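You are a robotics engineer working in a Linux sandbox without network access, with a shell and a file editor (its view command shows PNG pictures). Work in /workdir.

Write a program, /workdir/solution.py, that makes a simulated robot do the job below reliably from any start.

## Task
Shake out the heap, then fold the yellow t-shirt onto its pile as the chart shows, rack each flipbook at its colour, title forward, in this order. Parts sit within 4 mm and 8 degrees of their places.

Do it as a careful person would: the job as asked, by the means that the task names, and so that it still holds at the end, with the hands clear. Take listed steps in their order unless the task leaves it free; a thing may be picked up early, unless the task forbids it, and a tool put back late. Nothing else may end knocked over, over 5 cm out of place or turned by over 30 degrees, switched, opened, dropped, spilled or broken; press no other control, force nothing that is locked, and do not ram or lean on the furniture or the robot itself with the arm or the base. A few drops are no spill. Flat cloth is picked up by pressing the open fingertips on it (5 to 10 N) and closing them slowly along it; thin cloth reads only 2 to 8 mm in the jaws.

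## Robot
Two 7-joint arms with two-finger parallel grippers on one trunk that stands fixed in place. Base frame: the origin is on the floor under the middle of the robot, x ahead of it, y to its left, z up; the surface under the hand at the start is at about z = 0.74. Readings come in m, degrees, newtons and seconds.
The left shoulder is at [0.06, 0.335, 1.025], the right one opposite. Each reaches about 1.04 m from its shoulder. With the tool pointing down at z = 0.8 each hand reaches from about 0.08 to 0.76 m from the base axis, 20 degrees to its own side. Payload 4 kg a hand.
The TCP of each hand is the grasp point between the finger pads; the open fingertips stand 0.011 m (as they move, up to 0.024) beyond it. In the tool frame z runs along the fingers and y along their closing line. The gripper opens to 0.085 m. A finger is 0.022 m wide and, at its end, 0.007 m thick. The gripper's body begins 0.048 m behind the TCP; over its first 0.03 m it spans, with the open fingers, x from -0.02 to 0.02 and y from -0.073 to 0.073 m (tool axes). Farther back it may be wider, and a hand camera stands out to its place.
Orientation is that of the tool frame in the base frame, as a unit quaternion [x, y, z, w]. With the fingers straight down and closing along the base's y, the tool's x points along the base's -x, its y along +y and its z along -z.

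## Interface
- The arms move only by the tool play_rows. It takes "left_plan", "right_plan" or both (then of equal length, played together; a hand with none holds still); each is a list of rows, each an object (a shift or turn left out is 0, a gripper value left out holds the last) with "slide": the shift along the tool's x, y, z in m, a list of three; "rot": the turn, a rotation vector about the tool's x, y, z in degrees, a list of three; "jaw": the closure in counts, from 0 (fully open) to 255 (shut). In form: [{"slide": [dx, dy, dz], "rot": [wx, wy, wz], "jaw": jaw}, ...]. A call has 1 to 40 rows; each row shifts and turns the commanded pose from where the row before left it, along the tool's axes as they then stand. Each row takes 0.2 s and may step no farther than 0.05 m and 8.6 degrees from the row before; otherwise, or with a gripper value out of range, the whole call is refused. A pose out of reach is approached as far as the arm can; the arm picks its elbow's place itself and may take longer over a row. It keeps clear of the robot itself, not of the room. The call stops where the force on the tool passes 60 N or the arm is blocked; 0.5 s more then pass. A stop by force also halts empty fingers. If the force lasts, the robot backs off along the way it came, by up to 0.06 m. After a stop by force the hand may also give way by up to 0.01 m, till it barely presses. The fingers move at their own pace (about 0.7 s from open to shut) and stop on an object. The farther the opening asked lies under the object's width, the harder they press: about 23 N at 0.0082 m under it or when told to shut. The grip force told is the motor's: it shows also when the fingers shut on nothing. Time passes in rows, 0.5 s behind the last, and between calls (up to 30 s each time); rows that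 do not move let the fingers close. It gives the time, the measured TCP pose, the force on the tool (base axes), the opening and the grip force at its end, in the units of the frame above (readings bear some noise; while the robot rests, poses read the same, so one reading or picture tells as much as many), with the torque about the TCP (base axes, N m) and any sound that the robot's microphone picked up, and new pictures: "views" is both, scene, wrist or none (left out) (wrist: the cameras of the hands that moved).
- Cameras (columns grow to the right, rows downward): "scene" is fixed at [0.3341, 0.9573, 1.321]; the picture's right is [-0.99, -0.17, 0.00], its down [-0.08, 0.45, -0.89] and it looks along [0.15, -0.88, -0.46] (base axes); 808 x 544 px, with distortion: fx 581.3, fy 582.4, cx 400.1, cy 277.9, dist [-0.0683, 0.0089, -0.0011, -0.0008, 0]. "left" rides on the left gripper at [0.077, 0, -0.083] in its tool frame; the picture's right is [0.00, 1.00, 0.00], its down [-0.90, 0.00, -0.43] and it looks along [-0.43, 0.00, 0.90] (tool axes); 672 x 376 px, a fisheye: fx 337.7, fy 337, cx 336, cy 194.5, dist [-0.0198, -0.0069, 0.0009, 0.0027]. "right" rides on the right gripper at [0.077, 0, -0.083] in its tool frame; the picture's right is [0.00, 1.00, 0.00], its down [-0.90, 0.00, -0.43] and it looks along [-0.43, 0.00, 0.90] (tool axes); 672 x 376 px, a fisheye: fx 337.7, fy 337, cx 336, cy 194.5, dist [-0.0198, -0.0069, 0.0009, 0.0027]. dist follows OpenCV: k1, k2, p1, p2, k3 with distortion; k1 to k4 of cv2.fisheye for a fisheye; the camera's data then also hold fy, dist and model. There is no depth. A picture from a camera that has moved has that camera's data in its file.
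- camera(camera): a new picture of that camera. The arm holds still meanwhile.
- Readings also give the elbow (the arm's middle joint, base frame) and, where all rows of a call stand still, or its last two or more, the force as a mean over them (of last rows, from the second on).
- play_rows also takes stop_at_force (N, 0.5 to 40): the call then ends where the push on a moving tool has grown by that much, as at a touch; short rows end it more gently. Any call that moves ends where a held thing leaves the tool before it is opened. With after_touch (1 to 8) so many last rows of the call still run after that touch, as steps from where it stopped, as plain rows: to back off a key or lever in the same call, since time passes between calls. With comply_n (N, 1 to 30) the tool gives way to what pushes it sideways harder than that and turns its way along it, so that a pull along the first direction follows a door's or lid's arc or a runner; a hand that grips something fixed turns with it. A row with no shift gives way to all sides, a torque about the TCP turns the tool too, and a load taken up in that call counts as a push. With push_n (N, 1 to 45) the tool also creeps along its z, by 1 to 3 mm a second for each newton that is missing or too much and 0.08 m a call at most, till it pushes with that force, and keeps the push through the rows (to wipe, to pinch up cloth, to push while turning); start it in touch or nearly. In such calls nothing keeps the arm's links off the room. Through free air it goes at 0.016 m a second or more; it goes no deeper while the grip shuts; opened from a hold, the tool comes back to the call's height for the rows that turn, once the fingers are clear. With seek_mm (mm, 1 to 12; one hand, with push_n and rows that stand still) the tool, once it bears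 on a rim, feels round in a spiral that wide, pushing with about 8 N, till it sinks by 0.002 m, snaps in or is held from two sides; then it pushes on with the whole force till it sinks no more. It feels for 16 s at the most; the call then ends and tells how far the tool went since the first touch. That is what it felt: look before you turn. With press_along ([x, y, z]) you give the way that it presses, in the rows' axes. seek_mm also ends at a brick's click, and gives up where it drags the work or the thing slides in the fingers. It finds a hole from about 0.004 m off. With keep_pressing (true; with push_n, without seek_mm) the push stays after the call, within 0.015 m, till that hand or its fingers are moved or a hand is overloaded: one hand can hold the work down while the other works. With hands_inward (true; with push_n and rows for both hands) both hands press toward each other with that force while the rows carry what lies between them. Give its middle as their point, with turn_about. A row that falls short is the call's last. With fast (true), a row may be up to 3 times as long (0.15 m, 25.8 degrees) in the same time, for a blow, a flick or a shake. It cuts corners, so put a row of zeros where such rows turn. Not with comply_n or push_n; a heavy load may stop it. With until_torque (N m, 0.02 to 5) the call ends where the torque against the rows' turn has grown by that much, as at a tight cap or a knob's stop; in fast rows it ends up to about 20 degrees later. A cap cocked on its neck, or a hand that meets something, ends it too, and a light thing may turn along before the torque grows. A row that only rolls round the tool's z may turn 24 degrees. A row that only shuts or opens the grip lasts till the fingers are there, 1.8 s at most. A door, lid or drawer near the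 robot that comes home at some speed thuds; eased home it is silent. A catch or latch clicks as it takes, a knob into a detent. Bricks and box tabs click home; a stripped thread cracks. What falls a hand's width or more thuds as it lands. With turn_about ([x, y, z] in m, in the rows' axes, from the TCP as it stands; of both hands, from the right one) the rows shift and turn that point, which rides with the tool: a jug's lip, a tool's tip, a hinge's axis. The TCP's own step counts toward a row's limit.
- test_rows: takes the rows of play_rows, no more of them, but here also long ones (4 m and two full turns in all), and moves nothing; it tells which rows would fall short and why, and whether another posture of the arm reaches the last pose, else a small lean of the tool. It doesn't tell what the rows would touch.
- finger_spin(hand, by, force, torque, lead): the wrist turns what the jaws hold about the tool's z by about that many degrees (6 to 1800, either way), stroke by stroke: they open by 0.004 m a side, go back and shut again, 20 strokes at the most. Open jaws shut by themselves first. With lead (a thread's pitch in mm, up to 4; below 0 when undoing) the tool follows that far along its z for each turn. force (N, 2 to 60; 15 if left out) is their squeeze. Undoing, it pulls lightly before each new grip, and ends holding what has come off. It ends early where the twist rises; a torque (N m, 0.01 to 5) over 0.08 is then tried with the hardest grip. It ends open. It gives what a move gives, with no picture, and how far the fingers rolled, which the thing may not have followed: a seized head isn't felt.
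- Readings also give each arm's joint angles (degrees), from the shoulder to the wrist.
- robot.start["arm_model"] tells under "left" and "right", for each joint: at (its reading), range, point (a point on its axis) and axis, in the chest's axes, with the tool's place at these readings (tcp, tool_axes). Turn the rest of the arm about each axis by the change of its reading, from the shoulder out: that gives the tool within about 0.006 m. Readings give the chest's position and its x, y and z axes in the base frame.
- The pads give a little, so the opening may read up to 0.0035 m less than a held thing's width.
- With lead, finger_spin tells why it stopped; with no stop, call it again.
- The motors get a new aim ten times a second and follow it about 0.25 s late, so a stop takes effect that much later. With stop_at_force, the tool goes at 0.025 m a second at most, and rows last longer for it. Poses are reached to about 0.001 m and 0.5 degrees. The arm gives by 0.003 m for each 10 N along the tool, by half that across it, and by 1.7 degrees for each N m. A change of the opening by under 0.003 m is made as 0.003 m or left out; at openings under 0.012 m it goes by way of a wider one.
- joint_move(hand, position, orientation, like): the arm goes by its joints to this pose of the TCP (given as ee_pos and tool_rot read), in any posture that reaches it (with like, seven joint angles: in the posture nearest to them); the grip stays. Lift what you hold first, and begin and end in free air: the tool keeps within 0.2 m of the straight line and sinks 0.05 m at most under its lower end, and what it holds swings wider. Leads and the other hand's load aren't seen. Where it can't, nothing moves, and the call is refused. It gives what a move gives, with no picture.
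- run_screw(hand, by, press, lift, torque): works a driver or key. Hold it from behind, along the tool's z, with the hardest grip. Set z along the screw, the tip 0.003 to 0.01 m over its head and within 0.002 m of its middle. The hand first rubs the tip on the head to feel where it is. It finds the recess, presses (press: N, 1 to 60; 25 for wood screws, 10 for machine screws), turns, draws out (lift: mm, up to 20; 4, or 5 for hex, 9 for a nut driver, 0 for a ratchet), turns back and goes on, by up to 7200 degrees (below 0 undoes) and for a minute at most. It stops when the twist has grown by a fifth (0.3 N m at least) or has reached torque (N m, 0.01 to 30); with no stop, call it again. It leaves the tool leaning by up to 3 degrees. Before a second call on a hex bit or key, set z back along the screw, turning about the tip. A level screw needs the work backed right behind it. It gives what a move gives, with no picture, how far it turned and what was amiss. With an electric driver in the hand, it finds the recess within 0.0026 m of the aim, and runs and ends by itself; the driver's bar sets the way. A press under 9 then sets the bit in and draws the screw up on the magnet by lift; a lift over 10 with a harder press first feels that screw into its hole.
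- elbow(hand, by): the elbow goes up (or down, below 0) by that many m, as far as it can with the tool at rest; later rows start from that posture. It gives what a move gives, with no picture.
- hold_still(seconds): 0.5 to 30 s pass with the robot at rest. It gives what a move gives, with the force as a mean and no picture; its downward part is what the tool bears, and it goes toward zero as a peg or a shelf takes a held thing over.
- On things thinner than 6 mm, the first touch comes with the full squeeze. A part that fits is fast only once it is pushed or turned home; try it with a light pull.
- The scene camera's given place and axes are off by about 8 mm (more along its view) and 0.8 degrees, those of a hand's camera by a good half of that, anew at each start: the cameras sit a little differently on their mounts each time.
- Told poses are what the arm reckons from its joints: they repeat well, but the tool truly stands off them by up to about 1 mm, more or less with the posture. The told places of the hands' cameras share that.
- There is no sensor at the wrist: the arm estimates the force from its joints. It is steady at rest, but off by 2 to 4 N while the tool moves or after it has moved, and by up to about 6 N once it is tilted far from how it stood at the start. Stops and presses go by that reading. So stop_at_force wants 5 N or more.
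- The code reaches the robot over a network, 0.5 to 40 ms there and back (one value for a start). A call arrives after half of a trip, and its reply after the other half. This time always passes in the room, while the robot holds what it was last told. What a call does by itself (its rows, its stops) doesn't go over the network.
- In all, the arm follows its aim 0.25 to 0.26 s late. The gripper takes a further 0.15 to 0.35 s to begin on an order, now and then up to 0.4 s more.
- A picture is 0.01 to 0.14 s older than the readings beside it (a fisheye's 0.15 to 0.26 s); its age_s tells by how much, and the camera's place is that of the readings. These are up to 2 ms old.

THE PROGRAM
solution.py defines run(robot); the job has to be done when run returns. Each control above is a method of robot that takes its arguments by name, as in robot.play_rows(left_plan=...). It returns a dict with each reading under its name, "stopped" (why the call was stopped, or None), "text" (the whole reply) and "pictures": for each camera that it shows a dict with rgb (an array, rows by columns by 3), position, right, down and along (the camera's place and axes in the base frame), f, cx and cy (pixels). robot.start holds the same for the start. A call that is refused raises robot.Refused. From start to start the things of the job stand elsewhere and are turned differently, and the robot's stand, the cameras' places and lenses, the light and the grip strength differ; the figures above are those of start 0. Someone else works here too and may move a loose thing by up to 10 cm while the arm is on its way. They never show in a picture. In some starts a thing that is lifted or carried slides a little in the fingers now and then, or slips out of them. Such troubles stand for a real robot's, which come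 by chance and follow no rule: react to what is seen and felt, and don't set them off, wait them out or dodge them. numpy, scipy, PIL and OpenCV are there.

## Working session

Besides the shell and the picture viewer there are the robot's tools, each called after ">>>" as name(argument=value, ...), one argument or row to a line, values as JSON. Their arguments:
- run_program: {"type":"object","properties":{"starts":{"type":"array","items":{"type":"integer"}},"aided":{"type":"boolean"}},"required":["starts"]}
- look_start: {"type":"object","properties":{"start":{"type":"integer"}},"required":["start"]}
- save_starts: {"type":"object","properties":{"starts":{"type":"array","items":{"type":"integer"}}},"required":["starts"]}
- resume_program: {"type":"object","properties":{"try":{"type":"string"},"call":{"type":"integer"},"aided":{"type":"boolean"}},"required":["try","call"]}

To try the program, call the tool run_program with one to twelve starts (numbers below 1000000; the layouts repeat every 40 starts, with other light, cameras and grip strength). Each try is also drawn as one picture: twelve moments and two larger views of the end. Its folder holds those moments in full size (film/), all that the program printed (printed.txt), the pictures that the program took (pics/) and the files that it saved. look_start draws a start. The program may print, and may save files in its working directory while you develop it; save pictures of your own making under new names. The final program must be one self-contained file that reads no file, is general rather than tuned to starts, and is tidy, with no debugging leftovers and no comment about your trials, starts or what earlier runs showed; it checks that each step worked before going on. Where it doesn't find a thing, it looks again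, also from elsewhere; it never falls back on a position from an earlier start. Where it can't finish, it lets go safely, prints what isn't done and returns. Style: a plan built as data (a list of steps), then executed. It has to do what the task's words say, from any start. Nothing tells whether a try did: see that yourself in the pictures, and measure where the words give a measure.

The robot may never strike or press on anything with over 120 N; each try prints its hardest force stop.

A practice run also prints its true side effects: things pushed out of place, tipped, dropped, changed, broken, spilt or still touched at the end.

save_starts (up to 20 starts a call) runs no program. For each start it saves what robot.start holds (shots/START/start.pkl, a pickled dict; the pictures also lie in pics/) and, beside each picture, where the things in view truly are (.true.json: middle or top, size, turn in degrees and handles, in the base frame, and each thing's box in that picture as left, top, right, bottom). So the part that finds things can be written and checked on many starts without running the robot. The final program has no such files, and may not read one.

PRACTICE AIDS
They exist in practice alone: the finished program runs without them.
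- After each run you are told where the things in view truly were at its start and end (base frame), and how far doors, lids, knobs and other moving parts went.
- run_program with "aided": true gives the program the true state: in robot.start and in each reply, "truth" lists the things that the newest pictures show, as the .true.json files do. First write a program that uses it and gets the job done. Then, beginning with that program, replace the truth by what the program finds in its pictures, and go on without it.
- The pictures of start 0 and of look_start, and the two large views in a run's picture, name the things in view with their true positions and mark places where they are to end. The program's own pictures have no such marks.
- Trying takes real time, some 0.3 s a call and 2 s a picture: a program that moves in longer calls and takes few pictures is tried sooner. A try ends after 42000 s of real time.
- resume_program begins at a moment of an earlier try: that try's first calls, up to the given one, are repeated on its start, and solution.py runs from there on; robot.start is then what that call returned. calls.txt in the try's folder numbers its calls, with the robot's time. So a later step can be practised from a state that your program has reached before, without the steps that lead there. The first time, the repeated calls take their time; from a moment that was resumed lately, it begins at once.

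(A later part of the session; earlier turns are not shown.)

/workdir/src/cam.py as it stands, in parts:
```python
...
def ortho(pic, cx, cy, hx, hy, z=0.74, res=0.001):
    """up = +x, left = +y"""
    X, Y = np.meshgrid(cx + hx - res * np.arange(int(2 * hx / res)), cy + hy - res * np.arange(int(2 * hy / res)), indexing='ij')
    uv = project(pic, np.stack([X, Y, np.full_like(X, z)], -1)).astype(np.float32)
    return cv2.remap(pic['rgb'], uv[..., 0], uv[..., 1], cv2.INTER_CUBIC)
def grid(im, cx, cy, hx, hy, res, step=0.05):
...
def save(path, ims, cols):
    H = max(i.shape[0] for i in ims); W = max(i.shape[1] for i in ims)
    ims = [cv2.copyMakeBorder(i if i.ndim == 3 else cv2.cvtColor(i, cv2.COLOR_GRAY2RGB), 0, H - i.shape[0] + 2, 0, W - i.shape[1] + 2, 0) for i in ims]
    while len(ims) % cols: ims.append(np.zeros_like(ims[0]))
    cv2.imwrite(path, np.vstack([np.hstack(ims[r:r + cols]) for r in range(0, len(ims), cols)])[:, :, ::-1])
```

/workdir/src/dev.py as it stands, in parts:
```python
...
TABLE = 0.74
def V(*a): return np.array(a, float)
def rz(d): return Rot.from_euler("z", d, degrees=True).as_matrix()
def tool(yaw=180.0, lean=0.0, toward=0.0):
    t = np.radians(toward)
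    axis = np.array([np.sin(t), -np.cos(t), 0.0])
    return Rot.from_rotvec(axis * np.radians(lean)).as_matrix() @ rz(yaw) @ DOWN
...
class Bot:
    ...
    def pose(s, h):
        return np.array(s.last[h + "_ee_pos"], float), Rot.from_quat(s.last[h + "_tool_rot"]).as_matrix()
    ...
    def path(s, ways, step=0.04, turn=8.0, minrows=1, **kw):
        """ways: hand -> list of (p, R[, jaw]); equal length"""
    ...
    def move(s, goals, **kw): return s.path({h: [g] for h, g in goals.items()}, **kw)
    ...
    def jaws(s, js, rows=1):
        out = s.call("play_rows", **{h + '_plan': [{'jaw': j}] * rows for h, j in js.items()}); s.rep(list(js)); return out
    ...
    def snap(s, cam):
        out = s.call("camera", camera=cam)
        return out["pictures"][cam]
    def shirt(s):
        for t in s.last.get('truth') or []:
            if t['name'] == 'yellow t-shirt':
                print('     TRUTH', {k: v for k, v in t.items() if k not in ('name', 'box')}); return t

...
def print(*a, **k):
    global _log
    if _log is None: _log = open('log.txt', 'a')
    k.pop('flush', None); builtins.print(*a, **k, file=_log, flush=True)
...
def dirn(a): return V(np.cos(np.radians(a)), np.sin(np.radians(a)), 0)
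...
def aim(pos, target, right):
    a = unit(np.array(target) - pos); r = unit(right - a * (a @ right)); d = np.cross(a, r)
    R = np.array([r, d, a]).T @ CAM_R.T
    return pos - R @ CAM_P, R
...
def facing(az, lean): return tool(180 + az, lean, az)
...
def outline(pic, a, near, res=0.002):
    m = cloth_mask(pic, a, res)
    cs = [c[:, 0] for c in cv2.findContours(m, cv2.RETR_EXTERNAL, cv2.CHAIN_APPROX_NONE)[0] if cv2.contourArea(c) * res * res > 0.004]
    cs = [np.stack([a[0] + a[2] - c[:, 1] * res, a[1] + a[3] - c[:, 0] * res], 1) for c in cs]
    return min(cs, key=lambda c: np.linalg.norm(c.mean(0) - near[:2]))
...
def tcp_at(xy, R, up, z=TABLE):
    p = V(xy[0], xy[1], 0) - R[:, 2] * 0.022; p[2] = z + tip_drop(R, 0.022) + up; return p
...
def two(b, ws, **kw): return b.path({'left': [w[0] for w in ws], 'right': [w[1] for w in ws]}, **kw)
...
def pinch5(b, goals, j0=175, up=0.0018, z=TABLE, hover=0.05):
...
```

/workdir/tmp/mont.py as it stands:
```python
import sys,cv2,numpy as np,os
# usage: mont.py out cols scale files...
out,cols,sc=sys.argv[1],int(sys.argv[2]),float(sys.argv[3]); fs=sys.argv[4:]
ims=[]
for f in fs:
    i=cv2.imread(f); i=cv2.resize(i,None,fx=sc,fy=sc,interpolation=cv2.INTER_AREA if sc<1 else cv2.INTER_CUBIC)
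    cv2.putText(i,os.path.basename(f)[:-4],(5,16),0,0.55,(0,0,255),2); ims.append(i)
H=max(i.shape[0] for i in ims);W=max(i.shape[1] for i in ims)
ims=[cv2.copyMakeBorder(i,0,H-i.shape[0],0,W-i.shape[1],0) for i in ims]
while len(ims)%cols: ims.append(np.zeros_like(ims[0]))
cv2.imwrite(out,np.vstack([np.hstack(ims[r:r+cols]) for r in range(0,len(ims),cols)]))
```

>>> resume_program(
  try="009_start47",
  call=31,
  aided=true,
)

```text
start 47: the program ran to its end; ended at 134 s after 31 calls; force stops 0; side effects: none; picture: runs/016_start47/film.png
truly, at the start (base frame, m): yellow t-shirt middle [0.723, -0.424, 0.774], its own corners (two of the hem, then the upper outer ends) [[0.791, -0.438, 0.742], [0.736, -0.426, 0.741], [0.716, -0.326, 0.741], [0.763, -0.516, 0.745]], the middle of its top edge [0.635, -0.398, 0.742], 21% lying open; pocket flipbook middle [0.365, 0.213, 0.801], turned -90.0 degrees; pocket flipbook middle [0.42, 0.297, 0.801], turned -90.0 degrees; pocket flipbook middle [0.31, 0.213, 0.801], turned -90.0 degrees; pocket flipbook middle [0.42, 0.213, 0.801], turned -90.0 degrees; pocket flipbook middle [0.31, 0.297, 0.801], turned -90.0 degrees; pocket flipbook middle [0.365, 0.297, 0.801], turned -90.0 degrees; sales rack middle [0.533, 0.255, 0.781], turned -90.0 degrees; sales rack board middle [0.445, 0.255, 0.75], turned -90.0 degrees; folded yellow t-shirt middle [0.418, -0.429, 0.78], turned -85.0 degrees; folded yellow t-shirt middle [0.43, -0.422, 0.759], turned -88.0 degrees; shirt pile board middle [0.423, -0.424, 0.744], turned -87.0 degrees
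truly, at the end (base frame, m): yellow t-shirt middle [0.514, -0.082, 0.748], its own corners (two of the hem, then the upper outer ends) [[0.732, 0.003, 0.752], [0.729, -0.142, 0.756], [0.422, -0.138, 0.766], [0.439, -0.023, 0.757]], the middle of its top edge [0.319, -0.075, 0.742], 59% lying open; pocket flipbook middle [0.365, 0.213, 0.801], turned -90.0 degrees; pocket flipbook middle [0.42, 0.297, 0.801], turned -90.0 degrees; pocket flipbook middle [0.31, 0.213, 0.801], turned -90.0 degrees; pocket flipbook middle [0.411, 0.213, 0.801], turned -90.0 degrees; pocket flipbook middle [0.31, 0.297, 0.801], turned -90.0 degrees; pocket flipbook middle [0.365, 0.297, 0.801], turned -90.0 degrees; folded yellow t-shirt middle [0.418, -0.429, 0.78], turned -85.0 degrees; folded yellow t-shirt middle [0.43, -0.422, 0.759], turned -88.0 degrees; shirt pile board middle [0.423, -0.424, 0.744], turned -87.0 degrees; sales rack middle [0.533, 0.255, 0.781], turned -90.0 degrees; sales rack board middle [0.445, 0.255, 0.75], turned -90.0 degrees; folding chart middle [0.944, 0.08, 0.873], turned -92.0 degrees
```

```bash
cd /workdir; r=016; grep -v "^[0-9]" runs/${r}_start47/log.txt | cut -c1-330 | grep -E "TRUTH|SHORT|op 0.00|wall"; python tmp/mont.py tmp/m.png 3 1 runs/${r}_start47/[abcd].png runs/${r}_start47/pics/*scene.png
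```

```text
wall 1798732522.322448
     left [0.7034 0.0536 0.7683] F [-0.1, -0.8, 4.5] op 0.0032 17.4 q [19, 58, -16, 73, 40, 36, -56]
     left [ 0.7042 -0.0167  0.7765] F [0.1, -0.3, 0.9] op 0.0027 16.9 q [34, 69, -13, 46, 42, 64, -54]
     TRUTH {'centre': [0.514, -0.081, 0.746], 'corners': [[0.378, 0.094, 0.749], [0.381, -0.262, 0.756], [0.729, -0.234, 0.742], [0.731, 0.024, 0.745]], 'top_z': 0.768, 'own_corners': [[0.728, -0.014, 0.758], [0.733, -0.228, 0.748], [0.418, -0.236, 0.741], [0.445, 0.074, 0.741]], 'lies_open': 0.85, 'neck': [0.318, -0.073, 0.743]
     left [0.4235 0.0997 0.7681] F [0.4, -1.4, 7.8] op 0.0041 22.5 q [21, 40, -19, 114, 34, 27, -65]
     left [ 0.4221 -0.0593  0.7742] F [0.4, -0.7, 1.7] op 0.0036 22.9 q [46, 55, -17, 76, 30, 64, -73]
     SHORT left 0.004665705947069596 [ 0.4231 -0.0617  0.7781]
     TRUTH {'centre': [0.514, -0.098, 0.747], 'corners': [[0.324, 0.005, 0.748], [0.38, -0.261, 0.756], [0.729, -0.234, 0.742], [0.731, 0.025, 0.743]], 'top_z': 0.775, 'own_corners': [[0.731, 0.006, 0.752], [0.733, -0.228, 0.748], [0.418, -0.236, 0.741], [0.439, -0.022, 0.757]], 'lies_open': 0.73, 'neck': [0.318, -0.072, 0.742]}
     right [ 0.4244 -0.2673  0.7679] F [-0.7, 1.3, 8.9] op 0.0024 22.6 q [10, 34, 1, 126, 1, 14, -10]
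     right [ 0.4214 -0.1054  0.7734] F [-0.9, 0.4, 1.3] op 0.0024 22.8 q [53, 43, 16, 106, 7, 39, -45]
     SHORT right 0.005101880144039849 [ 0.4231 -0.1043  0.7781]
     TRUTH {'centre': [0.514, -0.083, 0.748], 'corners': [[0.323, 0.002, 0.749], [0.337, -0.184, 0.759], [0.73, -0.204, 0.747], [0.731, 0.025, 0.743]], 'top_z': 0.775, 'own_corners': [[0.731, 0.005, 0.752], [0.734, -0.181, 0.752], [0.422, -0.138, 0.766], [0.439, -0.023, 0.757]], 'lies_open': 0.6, 'neck': [0.319, -0.075, 0.742]}
     SHORT right 0.004367011716349231 [ 0.7063 -0.175   0.9041]
     right [ 0.7073 -0.1755  0.7685] F [-0.6, -1.6, 5.4] op 0.0071 2.1 q [22, 55, 14, 75, -12, 36, -7]
     right [ 0.7012 -0.1452  0.7744] F [-0.9, 0.6, 1.3] op 0.0024 19.6 q [37, 61, 26, 66, -4, 48, -20]
     SHORT right 0.0051663618903773564 [ 0.7023 -0.1465  0.7793]
     TRUTH {'centre': [0.514, -0.082, 0.748], 'corners': [[0.323, 0.002, 0.749], [0.337, -0.184, 0.759], [0.733, -0.188, 0.747], [0.732, 0.023, 0.744]], 'top_z': 0.775, 'own_corners': [[0.732, 0.003, 0.752], [0.729, -0.142, 0.756], [0.422, -0.138, 0.766], [0.439, -0.023, 0.757]], 'lies_open': 0.59, 'neck': [0.319, -0.075, 0.742]
wall 1798733313.8738942
```

View /workdir/tmp/m.png

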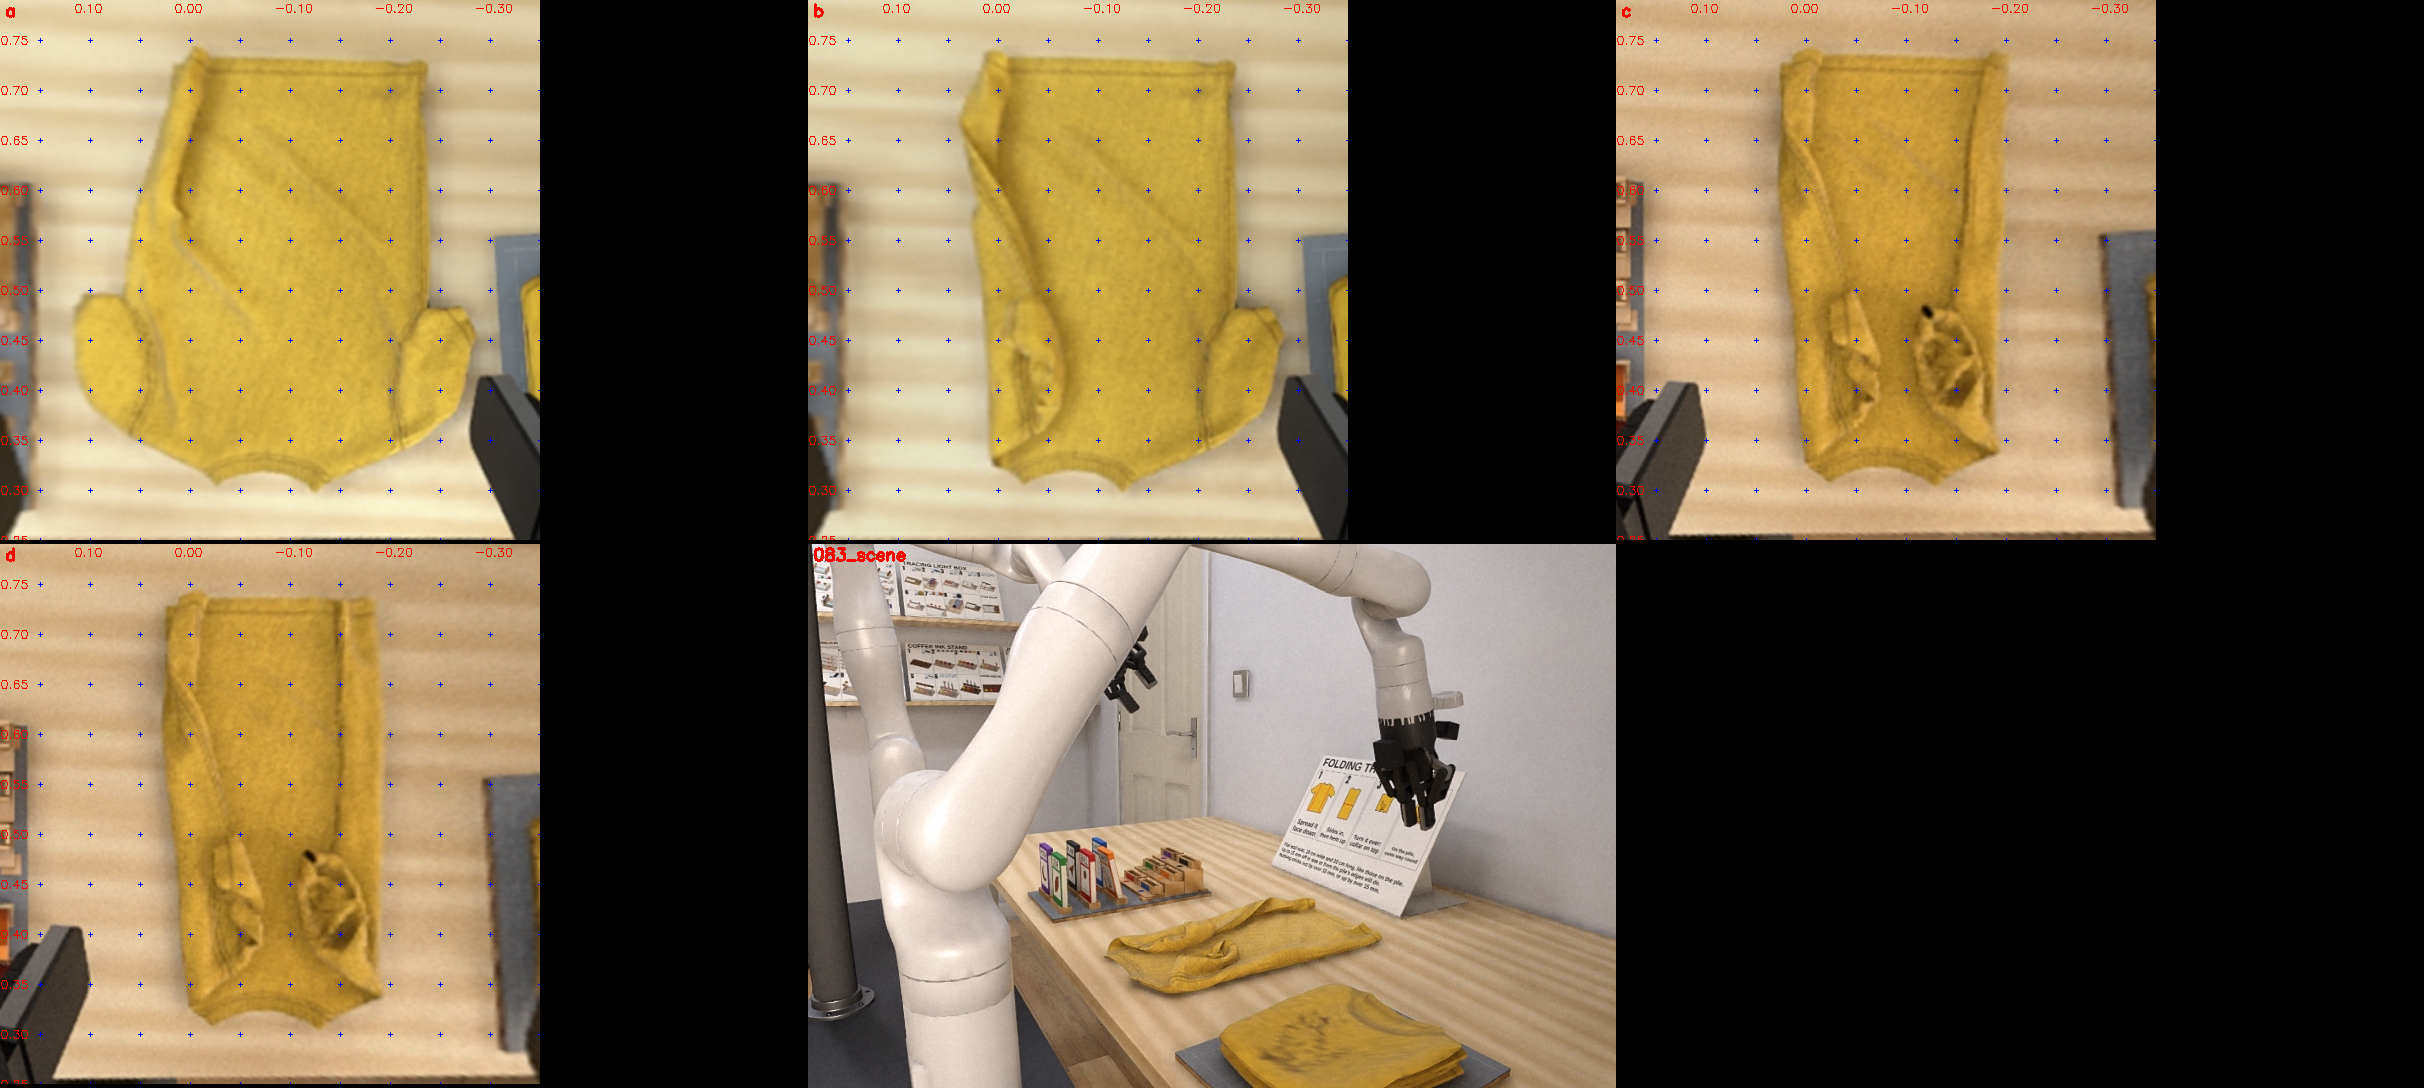

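```bash
cd /workdir
tail -3 runs/016_start47/calls.txt; cat > solution.py <<'E'
import sys; sys.path.insert(0,'/workdir/src')
from dev import *
from dev import print
import cam
W = V(0.52, -0.08, TABLE); cy = -0.082
def watch(b, h, name, c=W, z=0.75, hw=0.27):
    pic = b.snap(h); t = b.shirt(); a = (c[0], c[1], hw, hw)
    cam.save(name + '.png', [cam.grid(ortho(pic, *a, z=z, res=hw / 270), *a, hw / 270, 0.05)], 1)
    return t
def rx(d): return Rot.from_euler('x', d, degrees=True).as_matrix()
def run(robot):
    b = Bot(robot); print('wall', time.time())
    R = facing(0, 25); gl, gr = V(0.728, 0.003, TABLE), V(0.728, -0.166, TABLE)
    two(b, [((tcp_at(gl, R, 0.14), R, 175), (tcp_at(gr, R, 0.14), R, 175))], step=0.1, turn=16, fast=True)
    if not pinch5(b, {'left': (gl, R), 'right': (gr, R)}, up=0.003): return
    x0, x1 = 0.728, 0.36; r = (x0 - x1) / 2; ws = []
    for th in (25, 50, 75, 100, 125, 150, 165, 180):
        t = np.radians(th); x = (x0 + x1) / 2 + r * np.cos(t); z = 0.8 * r * np.sin(t) + 0.028 * th / 180
        ws.append([(tcp_at((x, cy + sg * (0.0845 - 0.004 * th / 180)), rx(-sg * 8 * min(1, th / 50)) @ facing(0, 25 - 10 * th / 180), z), rx(-sg * 8 * min(1, th / 50)) @ facing(0, 25 - 10 * th / 180)) for sg in (1, -1)])
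    two(b, ws, step=0.045)
    b.snap('scene')
    b.jaws({'left': 185, 'right': 185})
    va = aim(V(0.42, cy - 0.02, TABLE + 0.40), V(0.42, cy, TABLE), V(0, -1, 0))
    up = lambda h, d: (b.pose(h)[0] + d, b.pose(h)[1])
    b.path({'left': [up('left', V(-0.02, 0, 0.02)), up('left', V(-0.02, 0, 0.12)), (V(0.45, 0.26, 1.08), facing(0, 20), 0)], 'right': [up('right', V(-0.02, 0, 0.02)), up('right', V(-0.02, 0, 0.12)), (*va, 0)]}, step=0.1, turn=16, fast=True)
    pic = b.snap('right'); t = b.shirt(); b.snap('scene')
    a = (0.42, cy, 0.17, 0.17); cam.save('a.png', [cam.grid(ortho(pic, *a, z=0.76, res=0.00063), *a, 0.00063, 0.05)], 1)
    o = outline(pic, (0.42, cy, 0.18, 0.16), V(0.42, cy)); xf = o[np.abs(o[:, 1] - cy) < 0.03, 0].max() - 0.004; far = o[o[:, 0] > xf - 0.06]; yc = (far[:, 1].max() + far[:, 1].min()) / 2
    print('fold', xf, yc)
    R = facing(90, 0); g = V(xf - 0.017, yc, TABLE)
    b.move({'right': (tcp_at(g, R, 0.1), R, 100)}, step=0.1, turn=16, fast=True)
    b.move({'right': (tcp_at(g, R, 0.003), R, 100)}, step=0.035)
    b.jaws({'right': 255})
    P = V(0.418, -0.429, 0.791); ax = dirn(5)
    def at(d, z, lean): Rk = tool(275, lean, 5); return tcp_at(P + ax * d, Rk, z, 0.791), Rk
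    b.path({'right': [(tcp_at(g + V(-0.07, 0, 0), R, 0.10), R), (tcp_at(g + V(-0.16, 0, 0), R, 0.22), R), (tcp_at(g + V(-0.14, 0, 0), R, 0.30), R)]}, step=0.04)
    b.snap('scene'); b.shirt()
    b.path({'right': [at(0.15, 0.27, 20), at(0.15, 0.27, 20)]}, step=0.035)
    b.snap('scene')
    b.path({'right': [at(0.15, 0.205, 20), at(0.09, 0.16, 20), at(-0.06, 0.035, 15), at(-0.098, 0.008, 10)]}, step=0.03)
    b.snap('scene')
    b.jaws({'right': 150})
    va = aim(P + V(0, 0, 0.36), P, V(0, -1, 0))
    b.path({'right': [up('right', V(-0.01, 0, 0.1)), (*va, 0)]}, step=0.08, turn=16, fast=True)
    watch(b, 'right', 'b', P, 0.81, 0.17); b.snap('scene')
    print('wall', time.time())
E
```

```text
60 134.2 s play_rows
61 134.2 s camera
62 134.4 s camera
```

>>> resume_program(
  try="016_start47",
  call=62,
  aided=true,
)

```text
start 47: the program ran to its end; ended at 174 s after 22 calls; force stops 0; side effects: none; picture: runs/017_start47/film.png
truly, at the start (base frame, m): yellow t-shirt middle [0.723, -0.424, 0.774], its own corners (two of the hem, then the upper outer ends) [[0.791, -0.438, 0.742], [0.736, -0.426, 0.741], [0.716, -0.326, 0.741], [0.763, -0.516, 0.745]], the middle of its top edge [0.635, -0.398, 0.742], 21% lying open; pocket flipbook middle [0.365, 0.213, 0.801], turned -90.0 degrees; pocket flipbook middle [0.42, 0.297, 0.801], turned -90.0 degrees; pocket flipbook middle [0.31, 0.213, 0.801], turned -90.0 degrees; pocket flipbook middle [0.42, 0.213, 0.801], turned -90.0 degrees; pocket flipbook middle [0.31, 0.297, 0.801], turned -90.0 degrees; pocket flipbook middle [0.365, 0.297, 0.801], turned -90.0 degrees; sales rack middle [0.533, 0.255, 0.781], turned -90.0 degrees; sales rack board middle [0.445, 0.255, 0.75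], turned -90.0 degrees; folded yellow t-shirt middle [0.418, -0.429, 0.78], turned -85.0 degrees; folded yellow t-shirt middle [0.43, -0.422, 0.759], turned -88.0 degrees; shirt pile board middle [0.423, -0.424, 0.744], turned -87.0 degrees
truly, at the end (base frame, m): yellow t-shirt middle [0.412, -0.424, 0.807], its own corners (two of the hem, then the upper outer ends) [[0.52, -0.369, 0.794], [0.493, -0.471, 0.801], [0.41, -0.46, 0.796], [0.522, -0.326, 0.77]], the middle of its top edge [0.454, -0.43, 0.804], 26% lying open; pocket flipbook middle [0.365, 0.213, 0.801], turned -90.0 degrees; pocket flipbook middle [0.42, 0.297, 0.801], turned -90.0 degrees; pocket flipbook middle [0.31, 0.213, 0.801], turned -90.0 degrees; pocket flipbook middle [0.411, 0.213, 0.801], turned -90.0 degrees; pocket flipbook middle [0.31, 0.297, 0.801], turned -90.0 degrees; pocket flipbook middle [0.365, 0.297, 0.801], turned -90.0 degrees; folded yellow t-shirt middle [0.418, -0.429, 0.78], turned -85.0 degrees; folded yellow t-shirt middle [0.43, -0.422, 0.759], turned -88.0 degrees; shirt pile board middle [0.423, -0.424, 0.744], turned -87.0 degrees; sales rack middle [0.533, 0.255, 0.781], turned -90.0 degrees; sales rack board middle [0.445, 0.255, 0.75], turned -90.0 degrees
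```

```bash
cd /workdir; r=017; grep -v "^[0-9]" runs/${r}_start47/log.txt | cut -c1-330 | grep -E "TRUTH|SHORT|op 0.0[01]|wall|fold"; python tmp/mont.py tmp/m.png 3 0.75 runs/${r}_start47/[abcd].png runs/${r}_start47/pics/*scene.png
```

```text
wall 1798734431.6018693
     left [0.7182 0.0022 0.7698] F [-0.6, -1.1, 3.6] op 0.0068 11.4 q [33, 60, 3, 65, 19, 35, -45]
     right [ 0.7191 -0.1655  0.7695] F [1.2, 0.9, 5.2] op 0.0032 22.4 q [26, 54, 16, 84, -14, 20, -7]
     left [0.3547 0.0014 0.787 ] F [0.9, -1.4, 1.3] op 0.0065 10.2 q [60, 34, 9, 123, 20, 8, -74]
     right [ 0.3542 -0.1657  0.7916] F [1.0, 0.6, 1.8] op 0.0032 22.5 q [27, 28, -3, 142, -18, -7, -13]
     SHORT left 0.004879139039564742 [0.3543 0.0015 0.7919]
     TRUTH {'centre': [0.416, -0.082, 0.755], 'corners': [[0.331, -0.182, 0.745], [0.507, -0.189, 0.752], [0.491, 0.022, 0.764], [0.317, 0.026, 0.765]], 'top_z': 0.801, 'own_corners': [[0.342, -0.003, 0.792], [0.333, -0.138, 0.759], [0.42, -0.138, 0.764], [0.434, -0.025, 0.754]], 'lies_open': 0.29, 'neck': [0.318, -0.075, 0.742]
fold 0.512 -0.08800000000000001
     right [ 0.4945 -0.0867  0.7684] F [-2.1, -0.5, 7.2] op 0.006 13.4 q [10, 50, -32, 94, 36, 46, 31]
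     right [ 0.3547 -0.0898  1.0589] F [-1.1, -0.7, -0.2] op 0.0053 23.0 q [0, 16, -50, 92, 12, 78, 38]
     TRUTH {'centre': [0.353, -0.089, 0.943], 'corners': [[0.326, 0.022, 0.941], [0.311, -0.178, 0.84], [0.409, -0.157, 1.015], [0.371, 0.013, 0.891]], 'top_z': 1.058, 'own_corners': [[0.33, -0.04, 0.822], [0.32, -0.181, 0.834], [0.336, -0.128, 0.96], [0.388, -0.032, 0.814]], 'lies_open': 0.14, 'neck': [0.295, -0.09, 0.885]}
     right [ 0.5606 -0.4153  1.0795] F [0.7, -0.4, 0.9] op 0.0053 22.6 q [-44, 18, -41, 87, 9, 60, 98]
     right [ 0.3198 -0.4397  0.8231] F [5.5, 0.4, 6.9] op 0.006 22.4 q [-51, 21, -26, 142, 18, 10, 105]
     SHORT right 0.004439590061024569 [ 0.3166 -0.4379  0.8207]
     SHORT right 0.0057777866004205935 [ 0.384 -0.429  1.043]
     TRUTH {'centre': [0.412, -0.424, 0.807], 'corners': [[0.331, -0.371, 0.811], [0.322, -0.53, 0.812], [0.476, -0.506, 0.804], [0.516, -0.315, 0.764]], 'top_z': 0.849, 'own_corners': [[0.52, -0.369, 0.794], [0.493, -0.471, 0.801], [0.41, -0.46, 0.796], [0.522, -0.326, 0.77]], 'lies_open': 0.26, 'neck': [0.454, -0.43, 0.804]}
wall 1798735439.7108748
```

View /workdir/tmp/m.png

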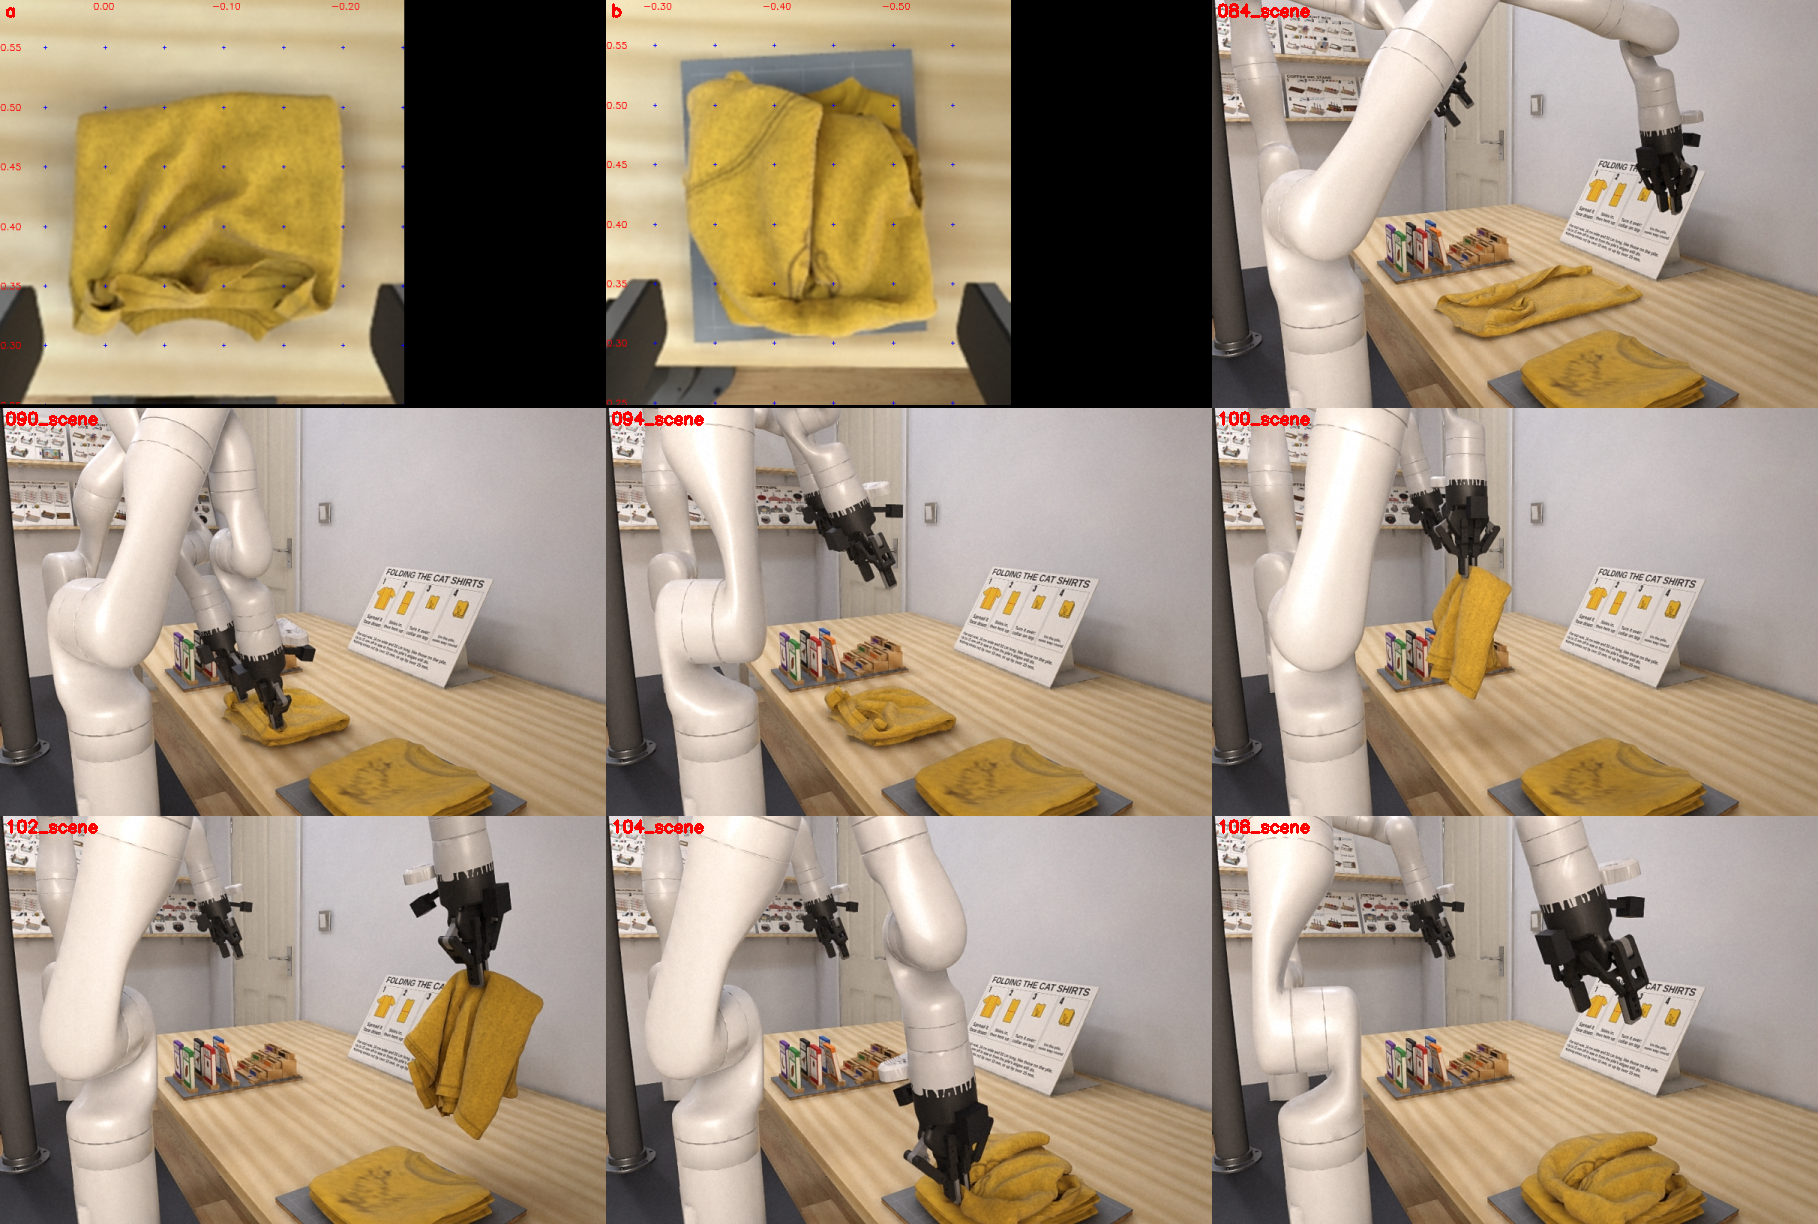

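```bash
cd /workdir
cat runs/017_start47/calls.txt | sed -n 62,75p; cat > solution.py <<'E'
import sys; sys.path.insert(0,'/workdir/src')
from dev import *
from dev import print
import cam
def watch(b, h, name, c, z=0.75, hw=0.27):
    pic = b.snap(h); t = b.shirt(); a = (c[0], c[1], hw, hw)
    cam.save(name + '.png', [cam.grid(ortho(pic, *a, z=z, res=hw / 270), *a, hw / 270, 0.05)], 1)
    return t
def E(a, d): return Rot.from_euler(a, d, degrees=True).as_matrix()
def run(robot):
    b = Bot(robot); print('wall', time.time())
    def ori(sg, side, fwd, yaw=0): return rz(yaw) @ E('y', -fwd) @ E('x', -sg * side) @ facing(-sg * 90, 0)
    gl, gr = V(0.491, -0.002, TABLE), V(0.501, -0.168, TABLE)
    Rl, Rr = ori(1, 28, 0), ori(-1, 22, 0)
    two(b, [((tcp_at(gl, Rl, 0.14), Rl, 140), (tcp_at(gr, Rr, 0.14), Rr, 140))], step=0.1, turn=16, fast=True)
    two(b, [((tcp_at(gl, Rl, 0.03), Rl), (tcp_at(gr, Rr, 0.03), Rr)), ((tcp_at(gl, Rl, 0.003), Rl), (tcp_at(gr, Rr, 0.003), Rr))], step=0.04)
    b.jaws({'left': 255, 'right': 255})
    half = np.linalg.norm(gl - gr) / 2 + 0.002; C = (gl + gr) / 2
    def both(c, z, yaw, sl=28, fwd=0):
        n = dirn(yaw + 90); A, B = ori(1, sl, fwd, yaw), ori(-1, 22, fwd, yaw)
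        return (tcp_at(c + half * n, A, z), A), (tcp_at(c - half * n, B, z), B)
    two(b, [both(C - V(0.03, 0, 0), 0.08, 2), both(C - V(0.10, 0, 0), 0.17, 2), both(C - V(0.15, 0, 0), 0.22, 2), both(C - V(0.15, 0, 0), 0.30, 2)], step=0.04)
    b.snap('scene')
    P = V(0.418, -0.429, 0.791); ax = dirn(5); H = 0.051
    two(b, [both(P + 0.14 * ax, 0.30, 5, 45, 20)] * 3, step=0.035)
    b.snap('scene'); b.shirt()
    two(b, [both(P + 0.14 * ax, H + 0.20, 5, 45, 20), both(P + 0.09 * ax, H + 0.15, 5, 40, 15), both(P - 0.05 * ax, H + 0.045, 5, 30, 5), both(P - 0.10 * ax, H + 0.014, 5)], step=0.03)
    b.snap('scene')
    b.jaws({'left': 160, 'right': 160})
    up = lambda h, d: (b.pose(h)[0] + d, b.pose(h)[1])
    va = aim(P + V(0, 0, 0.36), P, V(0, -1, 0))
    b.path({'left': [up('left', V(-0.005, 0.04, 0.08)), (V(0.42, 0.05, 1.08), facing(-30, 20))], 'right': [up('right', V(-0.005, -0.03, 0.08)), (*va, 0)]}, step=0.08, turn=16, fast=True)
    watch(b, 'right', 'b', P, 0.81, 0.17); b.snap('scene')
    print('wall', time.time())
E
```

```text
62 134.4 s camera
63 137.1 s play_rows
64 138.6 s play_rows
65 144.1 s play_rows
66 148.2 s play_rows
67 148.2 s camera
68 149.4 s play_rows
69 152.4 s play_rows
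70 152.5 s camera
71 152.5 s camera
72 155.2 s play_rows
73 156.3 s play_rows
74 158.5 s play_rows
75 161.2 s play_rows
```

>>> resume_program(
  try="017_start47",
  call=71,
  aided=true,
)

```text
start 47: the program ran to its end; ended at 175 s after 13 calls; force stops 0; side effects: none; picture: runs/018_start47/film.png
truly, at the start (base frame, m): yellow t-shirt middle [0.723, -0.424, 0.774], its own corners (two of the hem, then the upper outer ends) [[0.791, -0.438, 0.742], [0.736, -0.426, 0.741], [0.716, -0.326, 0.741], [0.763, -0.516, 0.745]], the middle of its top edge [0.635, -0.398, 0.742], 21% lying open; pocket flipbook middle [0.365, 0.213, 0.801], turned -90.0 degrees; pocket flipbook middle [0.42, 0.297, 0.801], turned -90.0 degrees; pocket flipbook middle [0.31, 0.213, 0.801], turned -90.0 degrees; pocket flipbook middle [0.42, 0.213, 0.801], turned -90.0 degrees; pocket flipbook middle [0.31, 0.297, 0.801], turned -90.0 degrees; pocket flipbook middle [0.365, 0.297, 0.801], turned -90.0 degrees; sales rack middle [0.533, 0.255, 0.781], turned -90.0 degrees; sales rack board middle [0.445, 0.255, 0.75], turned -90.0 degrees; folded yellow t-shirt middle [0.418, -0.429, 0.78], turned -85.0 degrees; folded yellow t-shirt middle [0.43, -0.422, 0.759], turned -88.0 degrees; shirt pile board middle [0.423, -0.424, 0.744], turned -87.0 degrees
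truly, at the end (base frame, m): yellow t-shirt middle [0.398, -0.429, 0.797], its own corners (two of the hem, then the upper outer ends) [[0.495, -0.322, 0.761], [0.497, -0.556, 0.742], [0.411, -0.491, 0.795], [0.396, -0.355, 0.8]], the middle of its top edge [0.5, -0.411, 0.797], 36% lying open; pocket flipbook middle [0.365, 0.213, 0.801], turned -90.0 degrees; pocket flipbook middle [0.42, 0.297, 0.801], turned -90.0 degrees; pocket flipbook middle [0.31, 0.213, 0.801], turned -90.0 degrees; pocket flipbook middle [0.411, 0.213, 0.801], turned -90.0 degrees; pocket flipbook middle [0.31, 0.297, 0.801], turned -90.0 degrees; pocket flipbook middle [0.365, 0.297, 0.801], turned -90.0 degrees; folded yellow t-shirt middle [0.418, -0.429, 0.78], turned -85.0 degrees; folded yellow t-shirt middle [0.43, -0.422, 0.759], turned -88.0 degrees; shirt pile board middle [0.423, -0.424, 0.744], turned -87.0 degrees; sales rack board middle [0.445, 0.255, 0.75], turned -90.0 degrees; sales rack middle [0.533, 0.255, 0.781], turned -90.0 degrees
```

```bash
cd /workdir; r=018; cat runs/${r}_start47/log.txt | cut -c1-300; python tmp/mont.py tmp/m.png 3 0.75 runs/${r}_start47/[abcd].png runs/${r}_start47/pics/*scene.png
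```

```text
wall 1798736264.8850331
1 play_rows t 157.0 real 11.4  
     left [0.4913 0.0075 0.9043] F [-0.2, 1.1, 1.2] op 0.0384 0.0 q [3, 36, -29, 97, -14, 39, 74]
     right [ 0.5001 -0.1761  0.9046] F [1.1, 0.4, 0.4] op 0.0384 0.1 q [-10, 31, -22, 101, -15, 48, 91]
2 play_rows t 158.3 real 17.5  
     left [0.4915 0.0083 0.772 ] F [0.5, 1.3, 10.5] op 0.0393 1.0 q [3, 51, -30, 102, -11, 21, 80]
     right [ 0.5008 -0.1755  0.771 ] F [0.8, -0.9, 10.5] op 0.0388 1.7 q [-10, 46, -22, 106, -14, 29, 96]
     SHORT left 0.004439304461104836 [0.491  0.0083 0.7676]
3 play_rows t 159.6 real 59.7  
     left [0.491  0.0076 0.7731] F [-1.6, 2.0, 11.9] op 0.0036 23.2 q [4, 51, -29, 102, -11, 20, 80]
     right [ 0.5001 -0.1761  0.7724] F [-1.3, -1.6, 11.7] op 0.0071 22.6 q [-10, 46, -22, 106, -13, 29, 96]
4 play_rows t 162.7 real 115.3  
     left [0.3444 0.0106 1.0612] F [0.6, -0.2, 1.2] op 0.0032 22.5 q [0, 7, -36, 105, -22, 55, 64]
     right [ 0.3501 -0.1789  1.0591] F [1.4, -0.8, 0.6] op 0.0068 22.0 q [-21, 1, -27, 108, -23, 71, 92]
     SHORT right 0.00551258055887774 [ 0.3493 -0.1783  1.0645]
6 play_rows t 166.3 real 133.7  
     left [ 0.5438 -0.3169  1.0611] F [-0.4, -0.6, 1.0] op 0.0032 23.0 q [38, 44, -23, 61, 4, 31, 43]
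     right [ 0.5575 -0.5107  1.0633] F [2.0, 0.9, 1.8] op 0.0065 23.3 q [-44, 29, -12, 73, -24, 78, 137]
     TRUTH {'centre': [0.56, -0.414, 0.953], 'corners': [[0.52, -0.29, 0.922], [0.519, -0.515, 0.853], [0.589, -0.518, 0.896], [0.582, -0.309, 0.867]], 'top_z': 1.058, 'own_corners': [[0.53, -0.312, 0.832], [0.551, -0.514, 0.84], [0.563, -0.47, 0.949], [0.549, -0.347, 0.952]], 'lies_open': 0.12, 'ne
8 play_rows t 169.5 real 106.6  
     left [ 0.3111 -0.3434  0.8301] F [1.1, -0.9, 1.6] op 0.0032 22.3 q [59, 52, -12, 75, 1, 27, 19]
     right [ 0.3265 -0.5315  0.8307] F [3.1, -0.2, 3.0] op 0.0065 22.9 q [-53, 35, -6, 110, -12, 54, 151]
10 play_rows t 170.9 real 48.5  
     left [ 0.3102 -0.3438  0.8302] F [0.1, 0.4, 1.5] op 0.032 0.0 q [59, 52, -12, 75, 1, 27, 19]
     right [ 0.3265 -0.5314  0.8307] F [2.7, -0.8, 2.1] op 0.0313 0.1 q [-53, 35, -6, 110, -12, 54, 151]
11 play_rows t 174.6 real 36.7  
     left [0.4197 0.0497 1.0801] F [-1.1, 0.2, 0.5] op 0.032 0.0 q [48, 6, 9, 98, 3, 57, -11]
     right [ 0.3838 -0.4283  1.0423] F [0.7, 0.5, 1.7] op 0.0852 0.1 q [-54, -11, -22, 122, -23, 49, 45]
     TRUTH {'centre': [0.398, -0.429, 0.797], 'corners': [[0.302, -0.332, 0.798], [0.308, -0.541, 0.8], [0.498, -0.559, 0.752], [0.506, -0.316, 0.762]], 'top_z': 0.822, 'own_corners': [[0.495, -0.322, 0.761], [0.497, -0.556, 0.742], [0.411, -0.491, 0.795], [0.396, -0.355, 0.8]], 'lies_open': 0.36, '
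wall 1798736809.696361
```

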